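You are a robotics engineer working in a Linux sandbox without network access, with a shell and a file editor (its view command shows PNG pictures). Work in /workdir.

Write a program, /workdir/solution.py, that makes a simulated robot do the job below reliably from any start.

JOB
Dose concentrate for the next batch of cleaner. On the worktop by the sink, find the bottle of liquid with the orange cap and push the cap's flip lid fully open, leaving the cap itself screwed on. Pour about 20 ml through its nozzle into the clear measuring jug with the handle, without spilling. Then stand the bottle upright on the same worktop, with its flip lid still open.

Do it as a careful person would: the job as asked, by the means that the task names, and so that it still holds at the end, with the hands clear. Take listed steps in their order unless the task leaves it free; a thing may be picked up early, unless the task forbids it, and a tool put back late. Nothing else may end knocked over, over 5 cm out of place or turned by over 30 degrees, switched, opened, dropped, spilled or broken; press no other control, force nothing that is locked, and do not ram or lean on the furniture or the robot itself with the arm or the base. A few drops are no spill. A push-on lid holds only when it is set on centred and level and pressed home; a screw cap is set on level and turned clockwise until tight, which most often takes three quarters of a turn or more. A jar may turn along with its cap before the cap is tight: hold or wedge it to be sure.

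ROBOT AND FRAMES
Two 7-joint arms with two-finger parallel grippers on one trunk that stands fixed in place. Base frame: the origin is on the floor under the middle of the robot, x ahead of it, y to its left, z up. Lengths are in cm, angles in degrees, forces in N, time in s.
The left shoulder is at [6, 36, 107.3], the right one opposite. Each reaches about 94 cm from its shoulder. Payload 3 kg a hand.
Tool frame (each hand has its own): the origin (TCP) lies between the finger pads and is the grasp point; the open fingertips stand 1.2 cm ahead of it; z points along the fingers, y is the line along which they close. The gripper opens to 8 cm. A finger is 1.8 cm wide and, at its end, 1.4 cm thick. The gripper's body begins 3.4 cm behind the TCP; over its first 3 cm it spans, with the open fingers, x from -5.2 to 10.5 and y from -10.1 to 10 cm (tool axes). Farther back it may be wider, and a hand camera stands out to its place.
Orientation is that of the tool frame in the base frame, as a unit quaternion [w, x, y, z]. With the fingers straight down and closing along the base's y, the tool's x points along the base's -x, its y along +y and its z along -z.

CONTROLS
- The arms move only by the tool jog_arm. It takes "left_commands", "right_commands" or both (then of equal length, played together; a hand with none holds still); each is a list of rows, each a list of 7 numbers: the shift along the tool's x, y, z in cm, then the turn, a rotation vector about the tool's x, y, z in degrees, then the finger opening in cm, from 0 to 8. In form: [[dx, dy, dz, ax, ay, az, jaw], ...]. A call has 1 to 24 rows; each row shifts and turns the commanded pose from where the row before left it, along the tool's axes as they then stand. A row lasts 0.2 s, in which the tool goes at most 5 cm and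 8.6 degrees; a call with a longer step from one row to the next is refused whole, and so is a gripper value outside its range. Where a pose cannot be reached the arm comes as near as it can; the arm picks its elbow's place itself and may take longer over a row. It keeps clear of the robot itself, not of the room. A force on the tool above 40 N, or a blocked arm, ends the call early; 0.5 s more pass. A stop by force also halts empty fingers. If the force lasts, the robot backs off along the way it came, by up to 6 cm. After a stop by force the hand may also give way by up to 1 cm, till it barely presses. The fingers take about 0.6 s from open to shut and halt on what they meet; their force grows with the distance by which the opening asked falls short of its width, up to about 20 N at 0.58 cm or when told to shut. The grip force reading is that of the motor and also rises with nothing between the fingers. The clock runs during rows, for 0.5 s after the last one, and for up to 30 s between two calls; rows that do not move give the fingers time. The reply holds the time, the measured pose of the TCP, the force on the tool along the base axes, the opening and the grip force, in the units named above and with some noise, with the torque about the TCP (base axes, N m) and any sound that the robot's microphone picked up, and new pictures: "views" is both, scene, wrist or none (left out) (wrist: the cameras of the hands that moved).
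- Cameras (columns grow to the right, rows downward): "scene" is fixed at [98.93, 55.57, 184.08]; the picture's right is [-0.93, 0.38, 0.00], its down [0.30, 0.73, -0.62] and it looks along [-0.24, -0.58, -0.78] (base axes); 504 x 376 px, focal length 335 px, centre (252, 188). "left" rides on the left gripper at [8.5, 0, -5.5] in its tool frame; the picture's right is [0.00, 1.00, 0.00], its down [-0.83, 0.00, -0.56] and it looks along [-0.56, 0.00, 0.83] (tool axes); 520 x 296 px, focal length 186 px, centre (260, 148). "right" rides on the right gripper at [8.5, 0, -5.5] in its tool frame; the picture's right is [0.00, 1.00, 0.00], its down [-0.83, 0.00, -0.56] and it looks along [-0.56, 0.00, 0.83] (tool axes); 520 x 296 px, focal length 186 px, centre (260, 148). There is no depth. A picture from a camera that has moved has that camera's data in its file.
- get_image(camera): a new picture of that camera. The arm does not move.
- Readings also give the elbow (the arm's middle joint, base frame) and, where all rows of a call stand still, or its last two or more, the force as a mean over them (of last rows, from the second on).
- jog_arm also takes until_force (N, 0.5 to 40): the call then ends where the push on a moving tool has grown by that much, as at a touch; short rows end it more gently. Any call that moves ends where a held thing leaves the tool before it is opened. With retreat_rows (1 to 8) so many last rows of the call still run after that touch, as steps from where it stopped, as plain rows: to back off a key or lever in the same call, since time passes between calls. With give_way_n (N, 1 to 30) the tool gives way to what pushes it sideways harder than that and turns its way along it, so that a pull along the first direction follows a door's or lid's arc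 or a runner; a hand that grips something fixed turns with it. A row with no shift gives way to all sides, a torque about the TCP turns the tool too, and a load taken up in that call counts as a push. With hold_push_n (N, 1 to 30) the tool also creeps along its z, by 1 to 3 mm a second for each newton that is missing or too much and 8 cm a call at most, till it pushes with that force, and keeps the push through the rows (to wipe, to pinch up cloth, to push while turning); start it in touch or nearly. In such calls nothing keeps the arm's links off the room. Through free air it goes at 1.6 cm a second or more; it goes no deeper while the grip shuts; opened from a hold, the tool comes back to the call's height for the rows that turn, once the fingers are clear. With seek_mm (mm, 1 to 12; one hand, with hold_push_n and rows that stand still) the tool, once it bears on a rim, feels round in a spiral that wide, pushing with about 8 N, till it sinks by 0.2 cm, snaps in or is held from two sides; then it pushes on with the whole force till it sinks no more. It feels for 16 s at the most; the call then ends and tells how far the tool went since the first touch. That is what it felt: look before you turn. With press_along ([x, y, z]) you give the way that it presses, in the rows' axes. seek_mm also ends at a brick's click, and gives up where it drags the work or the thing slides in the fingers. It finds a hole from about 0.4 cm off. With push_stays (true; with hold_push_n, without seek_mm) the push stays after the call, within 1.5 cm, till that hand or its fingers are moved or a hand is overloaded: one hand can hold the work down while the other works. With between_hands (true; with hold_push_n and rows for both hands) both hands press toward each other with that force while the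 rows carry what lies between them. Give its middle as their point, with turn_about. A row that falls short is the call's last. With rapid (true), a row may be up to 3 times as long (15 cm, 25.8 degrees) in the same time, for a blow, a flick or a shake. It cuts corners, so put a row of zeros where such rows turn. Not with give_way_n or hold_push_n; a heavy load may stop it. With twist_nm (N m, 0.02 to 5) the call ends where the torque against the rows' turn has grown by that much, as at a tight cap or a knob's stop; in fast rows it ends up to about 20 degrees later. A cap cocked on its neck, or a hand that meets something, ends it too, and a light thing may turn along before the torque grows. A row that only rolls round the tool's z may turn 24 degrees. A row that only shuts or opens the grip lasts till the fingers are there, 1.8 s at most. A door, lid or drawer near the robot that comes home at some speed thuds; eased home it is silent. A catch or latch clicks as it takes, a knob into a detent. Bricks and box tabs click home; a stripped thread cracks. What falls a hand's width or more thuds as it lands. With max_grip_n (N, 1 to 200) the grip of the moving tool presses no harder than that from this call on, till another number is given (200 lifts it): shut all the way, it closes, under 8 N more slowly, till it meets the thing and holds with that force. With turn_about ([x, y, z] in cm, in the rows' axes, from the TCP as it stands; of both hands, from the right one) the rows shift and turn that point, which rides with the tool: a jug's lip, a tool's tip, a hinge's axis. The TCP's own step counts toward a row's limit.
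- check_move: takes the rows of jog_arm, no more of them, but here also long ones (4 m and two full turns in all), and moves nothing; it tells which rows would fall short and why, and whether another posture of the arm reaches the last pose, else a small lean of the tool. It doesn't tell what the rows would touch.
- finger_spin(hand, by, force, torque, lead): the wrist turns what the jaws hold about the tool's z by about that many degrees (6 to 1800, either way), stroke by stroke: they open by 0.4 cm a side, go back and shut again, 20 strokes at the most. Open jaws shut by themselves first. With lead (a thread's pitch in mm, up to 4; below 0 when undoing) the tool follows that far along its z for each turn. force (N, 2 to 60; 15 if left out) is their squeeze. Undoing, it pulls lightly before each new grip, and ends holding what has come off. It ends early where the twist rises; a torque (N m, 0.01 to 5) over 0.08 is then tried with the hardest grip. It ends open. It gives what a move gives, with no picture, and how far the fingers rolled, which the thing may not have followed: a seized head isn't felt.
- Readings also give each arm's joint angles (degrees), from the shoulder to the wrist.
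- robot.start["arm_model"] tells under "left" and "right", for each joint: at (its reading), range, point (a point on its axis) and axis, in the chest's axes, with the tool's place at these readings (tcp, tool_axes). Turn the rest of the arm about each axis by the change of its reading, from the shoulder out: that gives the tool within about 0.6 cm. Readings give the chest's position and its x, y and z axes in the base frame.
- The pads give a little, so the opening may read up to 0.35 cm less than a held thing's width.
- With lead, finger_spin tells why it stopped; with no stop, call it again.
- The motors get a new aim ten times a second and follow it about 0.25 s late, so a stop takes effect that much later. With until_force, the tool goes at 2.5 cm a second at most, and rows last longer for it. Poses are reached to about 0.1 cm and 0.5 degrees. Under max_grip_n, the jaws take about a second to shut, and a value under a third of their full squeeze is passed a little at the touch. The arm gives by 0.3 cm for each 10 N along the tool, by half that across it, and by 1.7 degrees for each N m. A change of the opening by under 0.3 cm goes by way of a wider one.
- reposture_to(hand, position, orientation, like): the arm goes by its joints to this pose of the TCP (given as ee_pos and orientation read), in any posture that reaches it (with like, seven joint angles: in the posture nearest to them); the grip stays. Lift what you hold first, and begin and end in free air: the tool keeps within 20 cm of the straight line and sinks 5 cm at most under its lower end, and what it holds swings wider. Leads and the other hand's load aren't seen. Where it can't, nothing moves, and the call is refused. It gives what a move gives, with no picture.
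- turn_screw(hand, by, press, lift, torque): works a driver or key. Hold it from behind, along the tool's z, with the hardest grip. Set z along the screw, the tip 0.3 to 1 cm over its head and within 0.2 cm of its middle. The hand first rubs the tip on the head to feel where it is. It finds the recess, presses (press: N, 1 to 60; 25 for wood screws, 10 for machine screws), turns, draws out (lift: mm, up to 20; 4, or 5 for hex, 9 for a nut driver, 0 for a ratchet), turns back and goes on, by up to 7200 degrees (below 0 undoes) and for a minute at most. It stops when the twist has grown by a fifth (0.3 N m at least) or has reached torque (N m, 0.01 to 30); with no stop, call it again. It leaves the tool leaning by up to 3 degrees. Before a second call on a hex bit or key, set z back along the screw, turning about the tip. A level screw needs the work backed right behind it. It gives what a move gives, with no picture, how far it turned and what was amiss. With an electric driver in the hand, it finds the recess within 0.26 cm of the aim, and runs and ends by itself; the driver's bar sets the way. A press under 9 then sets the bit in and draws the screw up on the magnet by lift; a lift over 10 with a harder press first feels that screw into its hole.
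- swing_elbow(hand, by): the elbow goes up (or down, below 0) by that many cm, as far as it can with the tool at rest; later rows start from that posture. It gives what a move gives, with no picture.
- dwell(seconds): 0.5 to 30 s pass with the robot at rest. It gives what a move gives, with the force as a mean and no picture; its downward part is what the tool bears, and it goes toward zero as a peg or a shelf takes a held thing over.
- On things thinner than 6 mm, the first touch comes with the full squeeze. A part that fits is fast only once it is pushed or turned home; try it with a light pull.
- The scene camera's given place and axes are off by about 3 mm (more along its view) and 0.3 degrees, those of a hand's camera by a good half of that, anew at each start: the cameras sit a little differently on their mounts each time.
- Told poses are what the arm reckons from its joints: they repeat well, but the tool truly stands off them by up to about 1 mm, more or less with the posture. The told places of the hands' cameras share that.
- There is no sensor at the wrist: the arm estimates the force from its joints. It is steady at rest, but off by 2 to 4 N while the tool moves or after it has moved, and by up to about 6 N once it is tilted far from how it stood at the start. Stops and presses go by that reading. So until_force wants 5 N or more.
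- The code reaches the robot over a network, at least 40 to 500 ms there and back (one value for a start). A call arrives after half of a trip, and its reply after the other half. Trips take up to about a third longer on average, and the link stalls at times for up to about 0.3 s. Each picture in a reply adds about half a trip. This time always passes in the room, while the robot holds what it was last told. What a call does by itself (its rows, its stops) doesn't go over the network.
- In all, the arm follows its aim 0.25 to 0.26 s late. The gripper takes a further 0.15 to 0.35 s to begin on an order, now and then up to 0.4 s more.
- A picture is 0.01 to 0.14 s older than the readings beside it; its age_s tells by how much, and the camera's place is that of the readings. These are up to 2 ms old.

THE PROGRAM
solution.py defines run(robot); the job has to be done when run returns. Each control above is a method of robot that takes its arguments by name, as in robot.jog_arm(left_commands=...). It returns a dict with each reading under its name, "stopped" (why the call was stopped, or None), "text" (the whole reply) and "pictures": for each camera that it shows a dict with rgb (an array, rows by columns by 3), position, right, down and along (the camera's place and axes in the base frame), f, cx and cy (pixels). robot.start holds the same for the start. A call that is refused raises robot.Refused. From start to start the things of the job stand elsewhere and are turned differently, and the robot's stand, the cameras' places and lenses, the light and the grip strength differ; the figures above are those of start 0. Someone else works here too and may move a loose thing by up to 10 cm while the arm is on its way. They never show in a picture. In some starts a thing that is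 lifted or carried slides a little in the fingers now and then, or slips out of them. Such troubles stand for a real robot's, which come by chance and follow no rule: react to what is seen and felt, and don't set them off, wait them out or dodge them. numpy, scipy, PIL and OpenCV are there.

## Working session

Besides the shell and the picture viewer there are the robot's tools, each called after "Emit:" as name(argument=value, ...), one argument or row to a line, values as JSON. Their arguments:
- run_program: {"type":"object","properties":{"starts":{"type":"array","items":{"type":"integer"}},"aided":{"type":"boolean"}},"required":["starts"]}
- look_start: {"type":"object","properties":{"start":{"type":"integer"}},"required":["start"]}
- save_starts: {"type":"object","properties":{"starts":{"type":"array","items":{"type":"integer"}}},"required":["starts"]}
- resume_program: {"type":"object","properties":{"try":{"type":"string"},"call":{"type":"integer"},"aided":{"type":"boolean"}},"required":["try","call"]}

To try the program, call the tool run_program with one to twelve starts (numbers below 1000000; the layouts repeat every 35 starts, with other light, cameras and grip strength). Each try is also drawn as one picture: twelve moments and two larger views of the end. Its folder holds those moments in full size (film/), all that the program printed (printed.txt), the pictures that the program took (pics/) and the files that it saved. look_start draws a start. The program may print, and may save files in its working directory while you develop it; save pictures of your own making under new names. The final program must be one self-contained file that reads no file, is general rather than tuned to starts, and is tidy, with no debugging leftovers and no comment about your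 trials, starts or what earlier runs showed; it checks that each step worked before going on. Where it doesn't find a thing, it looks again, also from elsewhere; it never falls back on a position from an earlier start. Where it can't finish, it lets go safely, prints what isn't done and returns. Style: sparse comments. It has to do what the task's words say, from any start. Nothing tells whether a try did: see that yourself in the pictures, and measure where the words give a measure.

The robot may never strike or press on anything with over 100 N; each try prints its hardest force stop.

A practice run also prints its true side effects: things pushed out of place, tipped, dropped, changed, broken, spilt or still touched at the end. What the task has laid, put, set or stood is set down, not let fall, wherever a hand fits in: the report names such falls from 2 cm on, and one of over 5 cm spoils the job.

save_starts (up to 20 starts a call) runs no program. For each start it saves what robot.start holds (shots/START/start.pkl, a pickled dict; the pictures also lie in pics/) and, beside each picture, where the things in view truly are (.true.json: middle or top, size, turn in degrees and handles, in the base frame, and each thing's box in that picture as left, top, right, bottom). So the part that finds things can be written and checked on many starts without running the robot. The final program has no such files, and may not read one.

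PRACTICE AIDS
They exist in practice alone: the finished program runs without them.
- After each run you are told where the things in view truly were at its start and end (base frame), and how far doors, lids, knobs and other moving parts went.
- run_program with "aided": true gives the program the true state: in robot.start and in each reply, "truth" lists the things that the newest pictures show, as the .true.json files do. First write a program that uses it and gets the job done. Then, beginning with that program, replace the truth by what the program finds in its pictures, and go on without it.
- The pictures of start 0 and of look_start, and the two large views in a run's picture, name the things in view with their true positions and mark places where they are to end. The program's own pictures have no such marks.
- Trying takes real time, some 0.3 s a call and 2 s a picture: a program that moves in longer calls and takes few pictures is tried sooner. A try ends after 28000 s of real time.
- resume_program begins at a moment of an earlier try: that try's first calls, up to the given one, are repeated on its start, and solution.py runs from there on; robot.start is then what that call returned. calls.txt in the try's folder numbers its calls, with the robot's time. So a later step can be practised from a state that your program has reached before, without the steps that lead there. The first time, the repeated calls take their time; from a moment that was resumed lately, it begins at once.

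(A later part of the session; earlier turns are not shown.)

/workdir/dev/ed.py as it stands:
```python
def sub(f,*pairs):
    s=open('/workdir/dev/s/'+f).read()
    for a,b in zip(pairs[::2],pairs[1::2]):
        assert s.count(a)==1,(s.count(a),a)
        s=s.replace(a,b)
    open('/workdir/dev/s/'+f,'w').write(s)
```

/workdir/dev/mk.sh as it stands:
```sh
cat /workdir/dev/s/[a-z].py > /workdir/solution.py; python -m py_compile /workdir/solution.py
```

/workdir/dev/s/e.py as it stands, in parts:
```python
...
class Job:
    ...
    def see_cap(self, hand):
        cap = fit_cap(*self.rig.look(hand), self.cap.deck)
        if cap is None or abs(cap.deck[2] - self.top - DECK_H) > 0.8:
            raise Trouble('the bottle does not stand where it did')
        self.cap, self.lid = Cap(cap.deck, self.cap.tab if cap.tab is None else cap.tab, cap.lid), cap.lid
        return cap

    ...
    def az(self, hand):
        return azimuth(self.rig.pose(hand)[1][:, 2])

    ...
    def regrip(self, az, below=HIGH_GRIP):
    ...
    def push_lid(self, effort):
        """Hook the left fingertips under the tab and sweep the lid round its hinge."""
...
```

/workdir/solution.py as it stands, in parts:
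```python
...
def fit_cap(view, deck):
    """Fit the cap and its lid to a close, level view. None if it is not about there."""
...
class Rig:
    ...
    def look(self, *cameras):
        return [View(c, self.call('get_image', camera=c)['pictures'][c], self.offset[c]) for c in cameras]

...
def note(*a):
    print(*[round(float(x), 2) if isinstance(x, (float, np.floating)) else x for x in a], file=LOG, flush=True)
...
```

```bash
cd /workdir/dev; cat s/c.py s/d.py s/z.py
```

```text
@dataclass
class Cap:
    deck: np.ndarray
    tab: float  # direction of the closed lid's tab; None where the outline does not tell
    lid: float


def cap_parts(tab, lid):
    pivot = np.array([-CAP_R, 0, 0.06])
    base = np.vstack([ring(CAP_R, -1.44), ring(CAP_R, -0.05), ring(CAP_R - 0.1, 0.04)])
    nozzle = np.vstack([ring(0.27, 0, 12), ring(0.21, NOZZLE_H, 12)])
    hinge = np.vstack([ring(0.09, y, 12)[:, [0, 2, 1]] for y in (-0.36, 0.36)]) + pivot
    dome = np.vstack([ring(1.14, 0.08), ring(1.12, 0.45), ring(0.98, 0.95), ring(0.83, 1.07)])
    lip = np.array([(x, y, z) for x in (1, 1.39) for y in (-0.51, 0.51) for z in (0.18, 0.3)])
    dome, lip = [(part - pivot) @ turn([0, 1, 0], lid) + pivot for part in (dome, lip)]
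    yaw = turn(UP, -tab)
    return [part @ yaw for part in (base, nozzle, hinge, dome, lip)]


def outside(view, outline, parts):
    """Signed distance in pixels from each outline point to the image of these convex parts."""
    normals = ring(1, n=72)[:, :2].T
    reach = outline @ normals
    return np.min([(reach - (view.pixel(part) @ normals).max(0)).max(1) for part in parts], axis=0)


def robust_fit(errors, x, steps=0.3):
    for scale in (3, 0.5):
        x = x + steps * least_squares(lambda d: errors(x + steps * d), np.zeros(len(x)),
                                      loss='cauchy', f_scale=scale, max_nfev=25).x
    return x


def fit_cap(view, deck):
    """Fit the cap and its lid to a close, level view. None if it is not about there."""
    outline = view.outline(deck - 0.6 * UP)
    outline = outline[outline[:, 1] < view.pixel(deck + ring(CAP_R, -2))[:, 1].max()]  # leaves out liquid in the neck
    lower = outline[outline[:, 1] > view.pixel(deck - 0.2 * UP)[1]]
    if len(lower) < 15:
        return None

    def errors(x):
        return outside(view, outline, [x[:3] + part for part in cap_parts(*x[3:])])

    def cost(x):
        return np.log1p((errors(x) / 0.7) ** 2).sum()

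    def turned(x, angles):
        return min((x + [0, 0, 0, angle, 0] for angle in angles), key=cost)

    def fit_from(start):
        tabs, steps = range(0, 360, 10), np.array([0.1, 0.1, 0.1, 5, 5])
        x = min((turned(np.r_[start, 0, lid], tabs) for lid in range(0, LID_OPEN + 1, 25)), key=cost)
        return robust_fit(errors, turned(robust_fit(errors, x, steps), tabs), steps)

    by_base = robust_fit(lambda x: outside(view, lower, [x + cap_parts(0, 0)[0]]), deck)
    x = min(fit_from(deck), fit_from(by_base), key=cost)
    margin = cost(turned(x, range(20, 341, 10))) - cost(x)
    side_on = 45 < abs(wrap(x[3] - azimuth(x[:3] - view.eye))) < 125 and view.eye[2] > x[2] + 1.5
    note('cap', x, margin, np.median(np.abs(errors(x))), side_on)
    if np.median(np.abs(errors(x))) > 0.8 or np.linalg.norm(x[:3] - deck) > 2:
        return None
    return Cap(x[:3], wrap(x[3]) if margin > 5 and (side_on or x[4] > 30) else None, x[4])


def fit_level(view, deck):
    """How far below the deck the liquid stands in the nearly upright bottle, or None."""
    rim = LIQUID_R * heading(azimuth(deck - view.eye) + np.linspace(-115, 115, 60))
    middles = (deck - np.arange(4, 11, 0.05)[:, None, None] * UP + lattice(0.1, 6)).reshape(-1, 3)
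    for step in (0.025, 0.005, 0):
        inner, outer = (sample(view.red, view.pixel(middles[:, None] + k * rim)) for k in (0.98, 1.02))
        score = (np.sign(inner - outer) * np.sqrt(np.abs(inner - outer))).mean(1)
        middles = middles[score.argmax()] + lattice(step, 5, 3)
    note('level', middles[0] - deck, score.max())
    return np.linalg.norm(middles[0] - deck) if score.max() > 2.5 else None


# ---------------------------------------------------------------- clearance

# The open hand (tool axes) and the bottle (from its deck) as balls: x, y, z, radius.
HAND = np.array([(0, s * y, z, r) for s in (-1, 1) for y, z, r in
                 ((4.7, 0.5, 0.9), (5.1, -1, 1.1), (5.5, -2.5, 1.1), (8, -5.7, 3), (8, -8, 3), (3, -6.4, 3))]
                + [(-3.8, 0, -6.2, 2.2), (9.1, 0, -6.6, 2.4)] + [(0, 0, z, 5.5) for z in (-13, -17, -21, -25)])
BOTTLE = np.array([(0, 0, -0.7, 1.4), *((0, 0, z, BOTTLE_R) for z in (-4.5, -6, -8, -10, -12, -14.5))])


def shoulder(hand):
    return np.array([6, -36 * SIDE[hand], 107.3])


def bearing(hand, point):
    return azimuth(point - shoulder(hand))


def gap(balls, position, axes, posts):
    """Least distance from the placed balls to upright posts (x, y, radius, bottom, top)."""
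    middles = (position[..., None, :] + balls[:, :3] @ axes.T)[..., None, :]
    flat = apart(middles, posts[:, :3]) - posts[:, 2]
    tall = np.maximum(middles[..., 2] - posts[:, 4], posts[:, 3] - middles[..., 2])
    distance = np.hypot(np.maximum(flat, 0), np.maximum(tall, 0)) + np.minimum(np.maximum(flat, tall), 0)
    return (distance.min(-1) - balls[:, 3]).min(-1)


def beside(deck, az, below=HIGH_GRIP, back=0.0):
    """The pose that holds the standing bottle, or stands back from it."""
    return deck - below * UP - (0.15 + back) * heading(az), facing(az)


# ---------------------------------------------------------------- moving

FIRM = 200


class Rig:
    def __init__(self, robot):
        self.robot = robot
        self.now = dict(robot.start)
        self.jaw = dict.fromkeys(SIDE, 8.0)
        self.offset = dict.fromkeys(('scene', *SIDE), np.zeros(3))

    def call(self, control, **arguments):
        try:
            reply = getattr(self.robot, control)(**arguments)
        except self.robot.Refused as refusal:
            raise Trouble(f'a move was refused ({refusal})') from None
        self.now.update(reply)
        return reply

    def look(self, *cameras):
        return [View(c, self.call('get_image', camera=c)['pictures'][c], self.offset[c]) for c in cameras]

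    def pose(self, hand):
        w, x, y, z = self.now[hand + '_orientation']
        return np.array(self.now[hand + '_ee_pos'], float), Rotation.from_quat([x, y, z, w]).as_matrix()

    def rows(self, hand, way, step, swing):
        position, axes = self.pose(hand)
        rows = []
        for goal, goal_axes in way:
            twist = Rotation.from_matrix(axes.T @ goal_axes).as_rotvec()
            n = 1 + int(max(np.linalg.norm(goal - position) / step, np.degrees(np.linalg.norm(twist)) / swing))
            for _ in range(n):
                rows.append(np.r_[axes.T @ (goal - position) / n, np.degrees(twist) / n, self.jaw[hand]].tolist())
                axes = axes @ Rotation.from_rotvec(twist / n).as_matrix()
            position = goal
        return rows

    def move(self, hand, *way, step=3.0, swing=6.0, touch=None):
        """Follow the poses. With touch (N), stop at a contact and tell whether there was one."""
        rows = self.rows(hand, way, step, swing)
        options = {'until_force': touch} if touch else {}
        for i in range(0, len(rows), 24):
            reply = self.call('jog_arm', **{hand + '_commands': rows[i:i + 24]}, **options)
            if reply['stopped'] and touch:
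                return True
            if reply['stopped'] or 'out of reach' in reply['text']:
                raise Trouble(reply['stopped'] or f'the {hand} hand fell short')
        return False

    def reaches(self, hand, *way):
        reply = self.call('check_move', **{hand + '_commands': self.rows(hand, way, 100, 170)})
        note('check', reply['text'][:250])
        return 'would fall short' not in reply['text']

    def grip(self, hand, width):
        self.jaw[hand] = width
        return self.call('jog_arm', **{hand + '_commands': [[0] * 6 + [width]]}, max_grip_n=FIRM)[hand + '_width']

    def press(self, hand, newtons):
        """Set the limit on the grip, and tell the force reached."""
        return self.call('jog_arm', **{hand + '_commands': [[0] * 7] * 3}, max_grip_n=newtons)[hand + '_grip_force']

    def wait(self, seconds):
        if seconds >= 0.5:
            self.call('dwell', seconds=float(seconds))

    def reposture(self, hand, pose, like):
        x, y, z, w = Rotation.from_matrix(pose[1]).as_quat().tolist()
        reply = self.call('reposture_to', hand=hand, position=pose[0].tolist(), orientation=[w, x, y, z], like=like)
        if reply['stopped']:
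            raise Trouble(reply['stopped'])




import pickle
np.set_printoptions(precision=2, suppress=True, linewidth=200)
LOG = open('log.txt', 'w')
TRUTH = {}
COUNT = [0, 0]
def note(*a):
    print(*[round(float(x), 2) if isinstance(x, (float, np.floating)) else x for x in a], file=LOG, flush=True)
_call = Rig.call
def call(self, control, **k):
    r = _call(self, control, **k)
    COUNT[0] += 1
    for l in r['text'].split('\n'):
        if control != 'check_move' and not l.startswith(('time_s', 'left_', 'right_', 'chest', 'taken', 'right joints allow', 'left joints allow')):
            note('   #', l)
    if control in ('jog_arm', 'reposture_to', 'swing_elbow'):
        h = k.get('hand') or ('left' if 'left_commands' in k else 'right')
        note('  >', COUNT[0], r['time_s'], control[:4], h[0], np.array(r[h + '_ee_pos']).round(1), 'q', np.array(r[h + '_joint angles']).round().astype(int), 'el', round(r[h + '_elbow'][2]), 'F', r[h + '_ft_force'], 'w', r[h + '_width'])
    for t in r.get('truth') or []:
        old = TRUTH.get(t['name'])
        TRUTH[t['name']] = t
        if t != old and t['name'] in ('orange cap', 'measuring jug', 'steel pot', 'flip lid of the concentrate bottle'):
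            if 'now' in t and 'lid' in t['name']:
                if not old or old['now'] != t['now']: note('   T lid', t['now'])
            else: note('   T', t['name'], t['centre'], 'tab' if 'cap' in t['name'] else 'yaw', wrap(t['yaw'] - 90 * ('cap' in t['name'])), 'tilt', t.get('tilt'))
    if r.get('pictures'):
        pickle.dump(dict(self.now, offset=self.offset), open('r%03d.pkl' % COUNT[0], 'wb'))
    return r
Rig.call = call
```

```bash
cd /workdir/dev; cat s/e.py
```

```text
# ---------------------------------------------------------------- the job

# Joint angles for working from above and from the side, and where the hand waits in each.
POSTURES = {'above': ([7, -30, 0, 128, 0, 35, -178], (57, 30, 132, 5, 43)),
            'side': ([-50, 40, 70, 120, 125, 30, 0], (56, 22, 124, 55, 5))}
LOOKOUTS = ((74, 13, 125, 15, 48), (56, 10, 128, 22, 43), (70, 26, 130, 5, 45), (64, 4, 134, 25, 45))


def station(hand, x, y, z, az, down):
    return np.array([x, -SIDE[hand] * y, z], float), facing(SIDE[hand] * az, down)


class Job:
    def __init__(self, robot):
        self.rig = Rig(robot)
        self.posture = dict.fromkeys(SIDE)
        self.cap = self.jug = self.handle = self.pot = self.cells = self.room = self.top = None
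        self.holder = None  # the hand at the bottle
        self.hold = None  # the cap as seen from that hand, while the bottle is off the worktop
        self.aim = None  # the hand's direction while pouring, and the direction it tips the bottle in
        self.lid = self.poured = 0.0
        self.ml_per_newton = 1.0

    # -- looking

    def park(self, hand, posture=None):
        posture = posture or self.posture[hand] or 'above'
        like, place = POSTURES[posture]
        if self.posture[hand]:
            self.rig.move(hand, station(hand, *POSTURES[self.posture[hand]][1]), step=4)
        if posture != self.posture[hand]:
            self.rig.reposture(hand, station(hand, *place), like)
            self.posture[hand] = posture

    def look_around(self, lookouts):
        views = []
        for hand in SIDE:
            for place in (*lookouts, POSTURES['above'][1]):
                self.rig.move(hand, station(hand, *place), step=4)
                views += self.rig.look(hand)
        return views + self.rig.look('scene')

    def survey(self):
        rig = self.rig
        first = rig.robot.start['pictures']
        for hand in SIDE:
            self.park(hand, 'above')
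            rig.offset[hand] = mount_offset([View(hand, first[hand]), *rig.look(hand)])
        for lookouts in (LOOKOUTS[:2], LOOKOUTS[2:], LOOKOUTS):
            views = self.look_around(lookouts)
            deck = find_bottle(views)
            if deck is None:
                continue
            self.cap = Cap(deck, None, self.lid)
            self.cells, self.room = bare_worktop(views + [View(h, first[h], rig.offset[h]) for h in SIDE],
                                                 deck - DECK_H * UP)
            self.top = self.cells[0, 2]
            if self.room.max() < 3:
                continue
            middle = self.cells[self.room > 0].mean(0)
            self.jug, self.pot = (find_vessel(views, shape, middle, 36) for shape in (JUG, POT))
            if self.jug is not None:
                self.handle = handle_directions(views, self.jug)
                return
        raise Trouble('the jug was not found' if deck is not None else 'no upright bottle with an orange cap was found')

    def jug_stayed(self, hand):
        """Look where the jug and the pot stand now, while this hand is at work."""
        rig, helper = self.rig, OTHER[hand]
        views = rig.look('scene', helper)
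        position, axes = rig.pose(helper)
        jug = find_vessel(views, JUG, self.jug, 13)
        if jug is None or apart(jug, self.jug) > 1.2:
            for shift in ((7, -6 * SIDE[helper], 0), (-4, -6 * SIDE[helper], 5), (0, 0, 0)):
                rig.move(helper, (position + shift, axes))
                views += rig.look(helper)
            jug = find_vessel(views, JUG, self.jug, 13)
        if jug is None:
            raise Trouble('the jug is out of sight')
        pot = None if self.pot is None else find_vessel(views, POT, self.pot, 13, margin=1.6)
        if pot is not None and apart(pot, self.pot) > 1.2:
            self.pot = pot
        if apart(jug, self.jug) < 1.2:
            return True
        self.jug, self.handle = jug, handle_directions(views, jug)
        return False

    def sees_bottle(self, hand):
        score = bottle_score(self.rig.look(hand), self.cap.deck + lattice(0.2, 3, 3)).max()
        note('there', score)
        return score > 0.65

    def see_cap(self, hand):
        cap = fit_cap(*self.rig.look(hand), self.cap.deck)
        if cap is None or abs(cap.deck[2] - self.top - DECK_H) > 0.8:
            raise Trouble('the bottle does not stand where it did')
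        self.cap, self.lid = Cap(cap.deck, self.cap.tab if cap.tab is None else cap.tab, cap.lid), cap.lid
        return cap

    def has_bottle(self):
        return self.holder is not None and abs(self.rig.now[self.holder + '_width'] - 2 * BOTTLE_R + 0.5) < 1

    def see_hold(self):
        """Look how the lifted bottle sits in the fingers. Gives the view, or None if the cap is not made out."""
        if not self.has_bottle():
            raise Trouble('the bottle slipped out of the fingers')
        view, = self.rig.look(self.holder)
        inside = view.in_hand()
        for slide in (0, -1, 1, -2, 2, -3):
            hold = fit_cap(inside, self.hold.deck + slide * UP)
            if hold is not None:
                self.hold = hold
                return view
        return None

    def check_hold(self):
        view = self.see_hold()
        if view is None or not 5.3 < self.hold.deck[2] < 9.8 or abs(self.hold.deck[0]) > 1.5:
            raise Trouble('the bottle has slid too far in the fingers')
        return view

    # -- finding room

    def posts(self):
        """What stands on and beside the worktop, for gap()."""
        posts = [(*self.jug[:2], JUG[1], 0, JUG[2])]
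        posts += [(*(self.jug + r * heading(az))[:2], 1.3, 0, JUG[2]) for az in self.handle for r in (-5.9, 7.2, 9)]
        if self.pot is not None:  # with the paddle that leans out of it
            posts += [(*self.pot[:2], *size) for size in ((POT[1], 0, POT[2]), (5, 11.5, 14), (7, 14, 18))]
        front, right = self.cells[self.room > 2, :2].min(0) - 2
        posts += [(front + x, right - 6, 6, 0, 100) for x in (23, 30, 37)]  # shelves
        return np.array(posts) + [0, 0, 0, self.top, self.top]

    def approaches(self, hand, deck):
        """The directions from which the hand may get at the standing bottle, best first, with the gaps left."""
        posts, leads = self.posts(), np.arange(5, 76, 5)
        azs = bearing(hand, deck) + SIDE[hand] * leads
        gaps = np.array([gap(HAND, *beside(deck, az, back=np.c_[[0, 3.5, 7]]), posts).min() for az in azs])
        strain = 0.03 * np.abs(leads - 42) + 0.1 * np.maximum(np.abs(leads - 47) - 23, 0)
        return [(azs[i], gaps[i]) for i in np.argsort(strain - np.minimum(gaps, 3))]

    def pourer(self):
        far = {hand: apart(self.jug, shoulder(hand)) for hand in SIDE}
        return 'left' if far['right'] > max(88, far['left'] + 2) else 'right'

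    def choose_spot(self):
        """A bare place that both hands reach, with room to turn the bottle."""
        posts, here = self.posts(), self.cap.deck

        def room(deck):
            gaps = [gap(HAND, *beside(deck, bearing('right', deck) + lead), posts) for lead in (30, 43, 57, 70)]
            if self.pourer() == 'left':
                gaps.append(self.approaches('left', deck)[0][1])
            return min(*gaps, gap(BOTTLE, deck, np.eye(3), posts))

        def cost(deck):
            return max(apart(deck, shoulder(hand)) for hand in SIDE) - 10 * min(room(deck), 3) - 6 * (deck is here)

        decks = [here] + [np.append(cell[:2], here[2]) for cell in self.cells[self.room > 6]]
        spot = min((d for d in decks if all(58 < apart(d, shoulder(hand)) < 88 for hand in SIDE)), key=cost, default=None)
        if spot is None or room(spot) < 0.5:
            raise Trouble('there is no free place to work on the bottle')
        note('spot', spot, room(spot), self.pourer())
        return spot

    # -- handling the bottle

    def az(self, hand):
        return azimuth(self.rig.pose(hand)[1][:, 2])

    def close_on_bottle(self):
        if abs(self.rig.grip(self.holder, 0) - 2 * BOTTLE_R) > 0.6:
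            raise Trouble('the fingers missed the bottle')

    def take(self, hand):
        rig = self.rig
        self.park(hand, 'side')
        for az, room in self.approaches(hand, self.cap.deck):
            position, axes = beside(self.cap.deck, az, back=7)
            if room > 0 and rig.reaches(hand, (position + 17 * UP, axes), (position, axes),
                                        beside(self.cap.deck, az, LOW_GRIP, -1)):
                break
        else:
            raise Trouble('the hand cannot get at the bottle')
        note('take', az, room)
        for height in (17, 11, 5):
            rig.move(hand, (position + height * UP, axes))
            if not self.sees_bottle(hand):
                raise Trouble('the bottle is not where it was')
            if height == 11 and not self.jug_stayed(hand):
                raise Trouble('the jug is not where it was')
        rig.move(hand, (position, axes))
        self.see_cap(hand)
        rig.move(hand, beside(self.cap.deck, az, HIGH_GRIP, 4.5), step=1)
        self.see_cap(hand)
        self.holder = hand
        rig.move(hand, beside(self.cap.deck, az, LOW_GRIP), step=1)
        self.see_cap(hand)
        self.close_on_bottle()

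    def withdraw(self, hand, look=False):
        """Open the fingers if they are round the bottle, back out and up, and park."""
        rig = self.rig
        if hand == self.holder:
            rig.grip(hand, 8)
            self.hold = None
            position, axes = rig.pose(hand)
            rig.move(hand, (position - 5 * axes[:, 2], axes), step=1)
            self.holder = None
        if look:
            self.see_cap(hand)
        position, axes = rig.pose(hand)
        if self.top is not None and position[2] < self.top + 22:
            rig.move(hand, (np.append(position[:2], self.top + 26), axes))
        if rig.jaw[hand] < 8:
            rig.grip(hand, 8)
        self.park(hand)

    def held_deck(self):
        position, axes = self.rig.pose(self.holder)
        return position + axes @ facing(0).T @ self.hold.deck

    def holding(self, deck, az, tilt=np.eye(3)):
        """The pose that brings the held bottle's deck there."""
        return deck - tilt @ turn(UP, az) @ self.hold.deck, tilt @ facing(az)

    def lift(self, height):
        if self.hold is None:
            position, axes = self.rig.pose(self.holder)
            self.hold = Cap(facing(0) @ axes.T @ (self.cap.deck - position), None, self.lid)
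        deck = np.append(self.held_deck()[:2], self.cap.deck[2] + height)
        self.rig.move(self.holder, self.holding(deck, self.az(self.holder)), step=min(height / 5, 2))

    def carry(self, goal, az):
        """Take the lifted bottle to this place, over the jug if need be, and set it down."""
        rig, hand, posts, start = self.rig, self.holder, self.posts(), self.held_deck()
        way = zip(np.linspace(start, np.append(goal[:2], start[2]), 20), np.linspace(self.az(hand), az, 20))
        gaps = [min(gap(HAND, *self.holding(deck, a), posts), gap(BOTTLE, deck, np.eye(3), posts)) for deck, a in way]
        note('carry', min(gaps))
        height = max(start[2] - goal[2], LOW_CARRY if min(gaps) > min(1.2, gaps[0] - 0.1) else HIGH_CARRY)
        if height > start[2] - goal[2] + 0.5:
            self.lift(height)
            self.see_hold()
        rig.move(hand, self.holding(goal + height * UP, az), step=1.5, swing=3)
        self.cap = Cap(goal, None, self.lid)
        if height > LOW_CARRY + 1:
            self.see_hold()
            rig.move(hand, self.holding(goal + LOW_CARRY * UP, az), step=1.5)
        for _ in range(4):
            seen = self.see_hold() is not None
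            if seen and self.held_deck()[2] < goal[2] + 0.25:
                break
            if rig.move(hand, self.holding(goal - (0.1 if seen else 2.5) * UP, az), step=0.15, touch=8) and not seen:
                break
        else:
            raise Trouble('the bottle did not come down on the worktop')
        self.hold = None

    def bring_to_spot(self):
        for _ in range(4):
            self.jug_stayed('right')
            spot = self.choose_spot()
            if spot is self.cap.deck:
                return
            self.lift(LOW_CARRY)
            self.check_hold()
            self.carry(spot, bearing('right', spot) + 45)
            self.regrip(self.az('right'), LOW_GRIP)
        raise Trouble('the bottle could not be brought to a free place')

    def swing(self, az):
        (position, axes), deck, angle = self.rig.pose('right'), self.cap.deck, az - self.az('right')
        turns = [turn(UP, a) for a in np.linspace(0, angle, 2 + int(abs(angle) / 2.5))[1:]]
        self.rig.move('right', *((deck + t @ (position - deck), t @ axes) for t in turns))

    def regrip(self, az, below=HIGH_GRIP):
        self.rig.grip('right', 8)
        sunk = self.top + 24 - self.rig.now['right_elbow'][2]
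        if sunk > 4:
            self.rig.call('swing_elbow', hand='right', by=sunk)
        self.swing(az)
        self.rig.move('right', beside(self.see_cap('right').deck, az, below), step=0.5)
        self.close_on_bottle()

    def turn_tab(self, goal, slack):
        """Turn the standing bottle, stroke by stroke, till its tab is seen to point that way."""
        low, high = bearing('right', self.cap.deck) + np.array([30, 70])
        for _ in range(24):
            seen = self.see_cap('right').tab
            need = high - low if self.cap.tab is None else wrap(goal - self.cap.tab)
            stroke = np.clip(need, low - high, high - low)
            start = np.clip(self.az('right'), low - min(stroke, 0), high - max(stroke, 0))
            if abs(need) < slack and seen is not None:
                return
            if abs(need) < slack:
                self.cap.tab = None
            elif abs(start - self.az('right')) > 4:
                self.regrip(start)
            else:
                self.swing(self.az('right') + stroke)
                self.cap.tab = None if self.cap.tab is None else self.cap.tab + stroke
        raise Trouble('the tab of the lid could not be turned into place')

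    # -- opening

    def push_lid(self, effort):
        """Hook the left fingertips under the tab and sweep the lid round its hinge."""
        rig, deck, out = self.rig, self.cap.deck, heading(self.cap.tab)
        axes = facing(self.cap.tab + 180, 60)
        edge = axes @ [0.9, 0, 1.2]

        def tip(s, h):
            return deck + s * out + h * UP - edge, axes

        def arc(radius, angle):
            s, h, _ = radius * heading(angle)
            return tip(s - CAP_R, h)

        rig.move('left', tip(7, 7))
        rig.move('left', tip(2.4, 2), tip(2.2, -0.7), step=1)
        gave_way = rig.move('left', tip(0.95, -0.7), step=0.1, touch=6)
        s = (rig.pose('left')[0] + edge - deck) @ out
        note('touch', s, rig.now['left_ft_force'])
        s -= 0.12 * gave_way + 0.07 * effort  # the tab barely stands out: keep the tips against the cap
        rig.move('left', tip(s, -0.5), tip(s - 0.05, 0.2), tip(s - 0.25, 0.8), step=0.15)
        if self.see_cap('right').lid > 10:
            rig.move('left', *(arc(2.2, a) for a in range(35, 136, 10)), step=0.4)
            rig.move('left', arc(2.7, LID_OPEN + 1 + 4 * effort), step=0.12, touch=7 + 3 * effort)
        note('end', rig.now['left_ft_force'], rig.now['left_joint angles'])
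        rig.move('left', (rig.pose('left')[0] + 3 * UP + 2 * out, axes), tip(7, 7), step=1.5)

    def lid_is_open(self):
        return self.lid > LID_OPEN - 7

    def open_lid(self):
        self.turn_tab(bearing('right', self.cap.deck) + 120, 5)
        self.regrip(bearing('right', self.cap.deck) + 68)
        self.park('left', 'above')
        self.rig.grip('left', 0)
        self.see_cap('right')
        for effort in range(4):
            self.push_lid(effort)
            if self.see_cap('right').lid > LID_OPEN - 4:
                break
        self.withdraw('left')
        if not self.lid_is_open():
            raise Trouble('the lid did not open fully')

    # -- pouring

    def tipping(self, angles):
        """Poses that tip the bottle with its nozzle low over the near half of the jug."""
        (az, toward), posts, way = self.aim, self.posts(), []
        nozzles = self.jug - 3 * heading(toward) + (JUG[2] + np.arange(30, 2, -0.1))[:, None] * UP
        for angle in angles:
            tilt = turn(heading(toward + 90), angle)
            decks = nozzles - NOZZLE_H * tilt[:, 2]
            positions, axes = self.holding(decks, az, tilt)
            room = np.minimum(gap(HAND, positions, axes, posts), gap(BOTTLE, decks, tilt, posts))
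            free = np.logical_and.accumulate(room > np.interp(angle, (30, 80), (3, 1.3)))
            way.append((positions[max(free.sum() - 1, 0)], axes))
        return way

    def tilt(self):
        return np.degrees(np.arccos(np.clip(self.rig.pose(self.holder)[1][2, 0], -1, 1)))

    def tip_to(self, goal, look):
        for angle in np.linspace(self.tilt(), goal, 2 + int(abs(goal - self.tilt()) / 50))[1:]:
            self.rig.move(self.holder, *self.tipping(np.linspace(self.tilt(), angle, 11)[1:]))
            look()

    def go_over_jug(self):
        rig, hand = self.rig, self.holder
        ahead, back = bearing(hand, self.jug), rig.pose(hand)
        for lead, side in ((40, 90), (40, 75), (30, 75), (50, 100), (20, 75), (30, 60), (10, 65)):
            self.aim = ahead + SIDE[hand] * lead, ahead + SIDE[hand] * side
            way = self.tipping(np.linspace(0, POUR_TILT, 11))
            if rig.reaches(hand, *way, *way[-2::-1], back):
                note('aim', lead, side, np.array([w[0][2] for w in way]).round(1))
                rig.move(hand, way[0], step=2)
                return
        raise Trouble('the hand cannot tip the bottle over the jug')

    def gauge(self):
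        """The air over the liquid in the upright, held bottle in ml, or None."""
        self.rig.wait(4)
        view = self.check_hold()
        cap = fit_cap(view, self.held_deck())
        level = None if cap is None else fit_level(view, cap.deck)
        return None if level is None else np.pi * LIQUID_R ** 2 * level

    def squeeze(self, ml):
        """Ease the grip so that the bottle draws air, then press till this much has run or the stream ends."""
        rig, hand = self.rig, self.holder
        firm = rig.now[hand + '_grip_force']
        limit = min(max(firm - SQUEEZE_N, 10), 0.65 * firm)
        eased = rig.press(hand, limit)
        rig.wait(1.5)
        begun = rig.now['time_s']
        most = self.ml_per_newton * max(rig.press(hand, FIRM) - eased, 0.1)
        share = ml / most if most > ml + 1 else 0.98
        self.poured += share * most
        rig.wait(begun - FLOW_TIME * np.log(1 - share) - rig.now['time_s'] - 0.7)
        note('squeeze', firm, eased, rig.now[hand + '_grip_force'], most, share, -FLOW_TIME * np.log(1 - share), rig.now['time_s'] - begun)
        if most > ml + 1:
            rig.press(hand, limit)
            rig.wait(1.5)

    def shot(self):
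        """Tip the bottle, squeeze, bring it upright and read from its level how much has run."""
        hand, air, before = self.holder, self.gauge(), self.poured
        for angle in (POUR_TILT / 3, POUR_TILT):
            self.tip_to(angle, self.check_hold)
            if not self.jug_stayed(hand):
                self.rise_upright()
                self.go_over_jug()
                return
        for _ in range(3 if before else 1):
            if self.poured < DOSE - 1.5:
                self.squeeze(min(DOSE - self.poured, 0.8 * DOSE))
        self.tip_back()
        after, reckoned = self.gauge(), self.poured - before
        if air is not None and after is not None:
            self.poured = before + after - air
            if reckoned > 5:
                self.ml_per_newton *= np.clip((after - air) / reckoned, 0.5, 2) ** 0.7
        note('SHOT', reckoned, air, after, self.poured)

    def tip_back(self):
        self.see_hold()
        self.tip_to(POUR_TILT / 3, self.see_hold)
        self.rig.press(self.holder, FIRM)
        self.tip_to(0, self.see_hold)

    def rise_upright(self):
        position, axes = self.rig.pose(self.holder)
        position[2] = max(position[2], self.top + HIGH_CARRY + DECK_H - LOW_GRIP + 2)
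        self.rig.move(self.holder, (position, axes), (position, facing(self.aim[0])))

    def pour(self):
        hand = self.pourer()
        if hand == 'left':  # the tab turned to where the bottle will tip keeps the open lid above the stream
            self.turn_tab(self.approaches(hand, self.cap.deck)[0][0] - 50, 20)
            self.withdraw('right', look=True)
            self.take(hand)
        else:
            self.turn_tab(bearing(hand, self.cap.deck) + 120, 15)
            self.regrip(bearing(hand, self.cap.deck) + 68, LOW_GRIP)
        for height in (LOW_CARRY, HIGH_CARRY):
            self.lift(height)
            self.check_hold()
        self.go_over_jug()
        for _ in range(8):
            if self.poured > DOSE - 2:
                break
            if self.jug_stayed(hand):
                self.shot()
            else:
                self.go_over_jug()

    # -- the whole

    def stand_bottle(self):
        if self.tilt() > 5:
            self.tip_back()
        spot = self.choose_spot()
        self.carry(spot, self.approaches(self.holder, spot)[0][0])

    def stand_down(self):
        """Set down what is held and bring both hands clear."""
        if self.hold is not None and self.has_bottle():
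            self.stand_bottle()
        for hand in sorted(SIDE, key=lambda hand: hand == self.holder):
            self.withdraw(hand)

    def undone(self):
        checks = {'the flip lid is not fully open': self.lid_is_open(),
                  f'{self.poured:.1f} ml are poured, not about {DOSE:.0f}': abs(self.poured - DOSE) < 3}
        return [what for what, done in checks.items() if not done]

    def work(self):
        self.survey()
        self.take('right')
        self.bring_to_spot()
        self.regrip(bearing('right', self.cap.deck) + 30)
        if not self.lid_is_open():
            self.open_lid()
        if self.poured < DOSE - 3:
            self.pour()
            self.stand_bottle()
        hand = self.holder
        self.withdraw(hand, look=True)
        if not self.sees_bottle(hand):
            raise Trouble('the bottle is not where it was set down')
        if not self.lid_is_open() or self.poured < DOSE - 3:
            raise Trouble('; '.join(self.undone()))


def succeeds(step):
    try:
        step()
    except Trouble as trouble:
        print(f'Trouble: {trouble}.')
        note('TROUBLE', trouble)
        return False
    return True


def run(robot):
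    job = Job(robot)
    for _ in range(5):
        if succeeds(job.work):
            undone = job.undone()
            break
        undone = job.undone() + ['the bottle was not seen standing open at the end']
        if not any(succeeds(job.stand_down) for _ in range(3)):
            undone.append('the hands are not clear')
            break
    print(f'Not done: {"; ".join(undone)}.' if undone else
          f'Done: {job.poured:.1f} ml poured, and the bottle stands with its lid at {job.lid:.0f} degrees.')
```

```bash
cd /workdir/dev; cat ed.py; cat lg.sh; python - <<'E'
from ed import sub
sub('s/e.py',
"""        if self.see_cap('right').lid > 10:
""","""        cap = fit_cap(*rig.look('right'), deck)
        note('popped', cap)
        if cap is None or cap.lid > 10:
""",
"""            self.push_lid(effort)
            if self.see_cap""","""            self.push_lid(effort)
            self.regrip(self.az('right'))  # lets the bottle settle if the push has tilted it
            if self.see_cap""",
"(0.1 if seen else 2.5)","(0.1 if seen else 3.5)")
E
sh mk.sh; wc ../solution.py
```

```text
def sub(f,*pairs):
    s=open('/workdir/dev/s/'+f).read()
    for a,b in zip(pairs[::2],pairs[1::2]):
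        assert s.count(a)==1,(s.count(a),a)
        s=s.replace(a,b)
    open('/workdir/dev/s/'+f,'w').write(s)
for d in "$@"; do for f in $(ls -v /workdir/runs/$d/log.txt); do echo "== $f"; grep -E "^(TROUBLE|SHOT|squeeze|aim|take|spot|touch|   #)|T (measuring|steel)" $f | sed 's/; the commanded.*//' | cut -c1-130; done; done
 1034  5593 45586 ../solution.pyTraceback (most recent call last):
  File "<stdin>", line 2, in <module>
  File "/workdir/dev/ed.py", line 2, in sub
    s=open('/workdir/dev/s/'+f).read()
      ~~~~^^^^^^^^^^^^^^^^^^^^^
FileNotFoundError: [Errno 2] No such file or directory: '/workdir/dev/s/s/e.py'
```

Emit:
run_program(
  starts=[1,2,5,7,10,12],
  aided=true,
)

```text
start 1: the program ran to its end; ended at 454 s after 357 calls; force stops 0; side effects: concentrate bottle tipped; concentrate bottle was dropped, not set down; concentrate bottle was let fall 14 cm into its place; picture: runs/021_start1/film.png
truly, at the start (base frame, cm): flip lid of the concentrate bottle middle [76.1, -14.8, 107.3], turned to -0.0 degrees (shut 0.0, open 150.0); concentrate bottle middle [76.1, -14.8, 98.8], turned -33.0 degrees; measuring jug middle [76.2, 10.5, 98.2], turned -16.0 degrees; right sink unit worktop top [90.8, -9.2, 91.0], turned -90.0 degrees; orange cap middle [76.1, -14.8, 106.3], turned -33.0 degrees; batch pad middle [77.0, -26.0, 91.4], turned -90.0 degrees
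truly, at the end (base frame, cm): flip lid of the concentrate bottle middle [85.0, -4.5, 93.1], turned to 150.0 degrees (shut 0.0, open 150.0); concentrate bottle middle [77.3, -0.7, 94.2], turned -101.0 degrees; measuring jug middle [76.2, 10.6, 98.2], turned -16.0 degrees; right sink unit worktop top [90.8, -9.2, 91.0], turned -90.0 degrees
truly, parts that move: flip lid of the concentrate bottle turns from 0 (shut) to 150 (open) degrees: -0 at the start, -0 to 150 on the way, 150 at the end; flip lid of the empty stock bottle turns from 0 (shut) to 150 (open) degrees: -0 at the start, -0 to -0 on the way, -0 at the end; top right sink unit drawer slides from 0 (shut) to 475 (open) mm: 0 at the start, 0 to 0 on the way, 0 at the end; second right sink unit drawer slides from 0 (shut) to 475 (open) mm: 0 at the start, 0 to 0 on the way, 0 at the end
Trouble: stopped in row 8 (right hand): the held thing left the tool; the commanded pose is now the measured one.
Trouble: the jug was not found.
Trouble: the jug was not found.
Trouble: the jug was not found.
Trouble: the jug was not found.
Not done: 0.0 ml are poured, not about 20; the bottle was not seen standing open at the end.

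start 2: the program ran to its end; ended at 347 s after 218 calls; force stops 0; side effects: none; picture: runs/021_start2/film.png
truly, at the start (base frame, cm): flip lid of the concentrate bottle middle [86.4, -20.9, 107.3], turned to -0.0 degrees (shut 0.0, open 150.0); concentrate bottle middle [86.4, -20.9, 98.8], turned -8.0 degrees; measuring jug middle [86.8, 12.3, 98.2], turned -31.0 degrees; right sink unit worktop top [95.8, -14.2, 91.0], turned -90.0 degrees
truly, at the end (base frame, cm): flip lid of the concentrate bottle middle [72.8, 1.5, 107.0], turned to 150.0 degrees (shut 0.0, open 150.0); concentrate bottle middle [72.6, -1.1, 98.8], turned -5.0 degrees; measuring jug middle [86.8, 12.3, 98.2], turned -31.0 degrees; right sink unit worktop top [95.8, -14.2, 91.0], turned -90.0 degrees; orange cap middle [72.6, -1.1, 106.3], turned -5.0 degrees; batch pad middle [82.0, -31.0, 91.4], turned -90.0 degrees
truly, parts that move: flip lid of the concentrate bottle turns from 0 (shut) to 150 (open) degrees: -0 at the start, -0 to 150 on the way, 150 at the end; flip lid of the empty stock bottle turns from 0 (shut) to 150 (open) degrees: -0 at the start, -0 to -0 on the way, -0 at the end; top right sink unit drawer slides from 0 (shut) to 475 (open) mm: 0 at the start, 0 to 0 on the way, 0 at the end; second right sink unit drawer slides from 0 (shut) to 475 (open) mm: 0 at the start, 0 to 0 on the way, 0 at the end; tap spout turns from 0 (shut) to 60 (open) degrees: 0 at the start, 0 to 0 on the way, 0 at the end; tap lever turns from 0 (shut) to 40 (open) degrees: 0 at the start, 0 to 0 on the way, 0 at the end
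Done: 20.5 ml poured, and the bottle stands with its lid at 150 degrees.

start 5: the program ran to its end; ended at 552 s after 269 calls; force stops 0; side effects: concentrate bottle was dropped, not set down; concentrate bottle was let fall 10 cm into its place; picture: runs/021_start5/film.png
truly, at the start (base frame, cm): flip lid of the concentrate bottle middle [75.6, -16.1, 107.3], turned to -0.0 degrees (shut 0.0, open 150.0); concentrate bottle middle [75.6, -16.1, 98.8], turned 163.0 degrees; measuring jug middle [78.4, -0.3, 98.2], turned 10.0 degrees; right sink unit worktop top [85.8, -14.2, 91.0], turned -90.0 degrees; orange cap middle [75.6, -16.1, 106.3], turned 163.0 degrees; black spray head middle [86.6, -68.0, 117.3], turned -90.0 degrees
truly, at the end (base frame, cm): flip lid of the concentrate bottle middle [61.9, -8.9, 107.0], turned to 150.0 degrees (shut 0.0, open 150.0); concentrate bottle middle [60.6, -6.6, 98.8], turned -150.0 degrees; measuring jug middle [78.4, -0.3, 98.2], turned 10.0 degrees; right sink unit worktop top [85.8, -14.2, 91.0], turned -90.0 degrees; orange cap middle [60.6, -6.6, 106.3], turned -150.0 degrees; batch pad middle [72.0, -31.0, 91.4], turned -90.0 degrees; stirring paddle middle [88.3, -17.0, 100.1], turned 0.0 degrees; steel pot middle [88.3, -15.0, 96.5], turned 0.0 degrees
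truly, parts that move: flip lid of the concentrate bottle turns from 0 (shut) to 150 (open) degrees: -0 at the start, -0 to 150 on the way, 150 at the end; flip lid of the empty stock bottle turns from 0 (shut) to 150 (open) degrees: -0 at the start, -0 to -0 on the way, -0 at the end; top right sink unit drawer slides from 0 (shut) to 475 (open) mm: 0 at the start, 0 to 0 on the way, 0 at the end
Trouble: stopped in row 9 (right hand): the held thing left the tool; the commanded pose is now the measured one.
Trouble: the bottle has slid too far in the fingers.
Done: 20.0 ml poured, and the bottle stands with its lid at 151 degrees.

start 7: the program ran to its end; ended at 307 s after 175 calls; force stops 0; side effects: none; picture: runs/021_start7/film.png
truly, at the start (base frame, cm): flip lid of the concentrate bottle middle [85.5, -16.8, 107.3], turned to -0.0 degrees (shut 0.0, open 150.0); concentrate bottle middle [85.5, -16.8, 98.8], turned 143.0 degrees; measuring jug middle [80.8, 1.3, 98.2], turned -10.0 degrees; right sink unit worktop top [90.8, -14.2, 91.0], turned -90.0 degrees
truly, at the end (base frame, cm): flip lid of the concentrate bottle middle [67.7, -6.8, 107.0], turned to 150.0 degrees (shut 0.0, open 150.0); concentrate bottle middle [66.4, -4.6, 98.8], turned -150.0 degrees; measuring jug middle [76.0, 5.9, 98.2], turned -10.0 degrees; right sink unit worktop top [90.8, -14.2, 91.0], turned -90.0 degrees; orange cap middle [66.4, -4.6, 106.3], turned -150.0 degrees; batch pad middle [77.0, -31.0, 91.4], turned -90.0 degrees
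truly, parts that move: flip lid of the concentrate bottle turns from 0 (shut) to 150 (open) degrees: -0 at the start, -0 to 150 on the way, 150 at the end; flip lid of the empty stock bottle turns from 0 (shut) to 150 (open) degrees: -0 at the start, -0 to -0 on the way, -0 at the end; top right sink unit drawer slides from 0 (shut) to 475 (open) mm: 0 at the start, 0 to 0 on the way, 0 at the end; second right sink unit drawer slides from 0 (shut) to 475 (open) mm: 0 at the start, 0 to 0 on the way, 0 at the end
Done: 19.9 ml poured, and the bottle stands with its lid at 150 degrees.

start 10: the program ran to its end; ended at 419 s after 311 calls; force stops 0; side effects: concentrate bottle tipped; concentrate bottle was dropped, not set down; picture: runs/021_start10/film.png
truly, at the start (base frame, cm): flip lid of the concentrate bottle middle [76.0, -19.4, 107.3], turned to -0.0 degrees (shut 0.0, open 150.0); concentrate bottle middle [76.0, -19.4, 98.8], turned 155.0 degrees; measuring jug middle [74.1, 13.2, 98.2], turned -2.0 degrees; right sink unit worktop top [90.8, -14.2, 91.0], turned -90.0 degrees; orange cap middle [76.0, -19.4, 106.3], turned 155.0 degrees
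truly, at the end (base frame, cm): flip lid of the concentrate bottle middle [86.7, -0.6, 94.8], turned to 150.0 degrees (shut 0.0, open 150.0); concentrate bottle middle [78.5, 2.4, 94.1], turned 86.0 degrees; measuring jug middle [74.1, 13.2, 98.2], turned -2.0 degrees; right sink unit worktop top [90.8, -14.2, 91.0], turned -90.0 degrees
truly, parts that move: flip lid of the concentrate bottle turns from 0 (shut) to 150 (open) degrees: -0 at the start, -0 to 150 on the way, 150 at the end; flip lid of the empty stock bottle turns from 0 (shut) to 150 (open) degrees: -0 at the start, -0 to -0 on the way, -0 at the end; top right sink unit drawer slides from 0 (shut) to 475 (open) mm: 0 at the start, 0 to 0 on the way, 0 at the end; second right sink unit drawer slides from 0 (shut) to 475 (open) mm: 0 at the start, 0 to 0 on the way, 0 at the end; tap spout turns from 0 (shut) to 60 (open) degrees: 0 at the start, 0 to 0 on the way, 0 at the end
Trouble: stopped in row 9 (right hand): the held thing left the tool; the commanded pose is now the measured one.
Trouble: the jug was not found.
Trouble: the jug was not found.
Trouble: the jug was not found.
Trouble: the jug was not found.
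Not done: 0.0 ml are poured, not about 20; the bottle was not seen standing open at the end.

start 12: the program ran to its end; ended at 446 s after 245 calls; force stops 0; side effects: concentrate bottle is still touched; picture: runs/021_start12/film.png
truly, at the start (base frame, cm): flip lid of the concentrate bottle middle [74.3, -5.6, 107.3], turned to -0.0 degrees (shut 0.0, open 150.0); concentrate bottle middle [74.3, -5.6, 98.8], turned 22.0 degrees; measuring jug middle [83.1, 24.5, 98.2], turned -4.0 degrees; right sink unit worktop top [85.8, -4.2, 91.0], turned -90.0 degrees; orange cap middle [74.3, -5.6, 106.3], turned 22.0 degrees
truly, at the end (base frame, cm): flip lid of the concentrate bottle middle [64.1, 2.0, 107.9], turned to 150.0 degrees (shut 0.0, open 150.0); concentrate bottle middle [63.1, -1.2, 99.9], turned -28.0 degrees; measuring jug middle [83.1, 24.5, 98.2], turned -4.0 degrees; right sink unit worktop top [85.8, -4.2, 91.0], turned -90.0 degrees; orange cap middle [62.9, -0.4, 107.3], turned -28.0 degrees; batch pad middle [72.0, -21.0, 91.4], turned -90.0 degrees; top right sink unit drawer middle [79.5, -7.8, 77.8], slid to 0.0 (shut 0.0, open 47.5); stirring paddle middle [95.4, -7.0, 100.1], turned 0.0 degrees; steel pot middle [95.4, -5.0, 96.5], turned 0.0 degrees; ink pad middle [93.0, -25.0, 91.8], turned -90.0 degrees; second right sink unit drawer middle [79.5, -7.8, 63.5], slid to 0.0 (shut 0.0, open 47.5)
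truly, parts that move: flip lid of the concentrate bottle turns from 0 (shut) to 150 (open) degrees: -0 at the start, -0 to 150 on the way, 150 at the end; flip lid of the empty stock bottle turns from 0 (shut) to 150 (open) degrees: -0 at the start, -0 to -0 on the way, -0 at the end; top right sink unit drawer slides from 0 (shut) to 475 (open) mm: 0 at the start, 0 to 0 on the way, 0 at the end; second right sink unit drawer slides from 0 (shut) to 475 (open) mm: 0 at the start, 0 to 0 on the way, 0 at the end; tap spout turns from 0 (shut) to 60 (open) degrees: 0 at the start, 0 to 0 on the way, 0 at the end; tap lever turns from 0 (shut) to 40 (open) degrees: 0 at the start, 0 to 0 on the way, 0 at the end
Trouble: the bottle has slid too far in the fingers.
Trouble: the bottle did not come down on the worktop.
Trouble: the bottle did not come down on the worktop.
Trouble: the bottle did not come down on the worktop.
Not done: 15.4 ml are poured, not about 20; the bottle was not seen standing open at the end; the hands are not clear.
```

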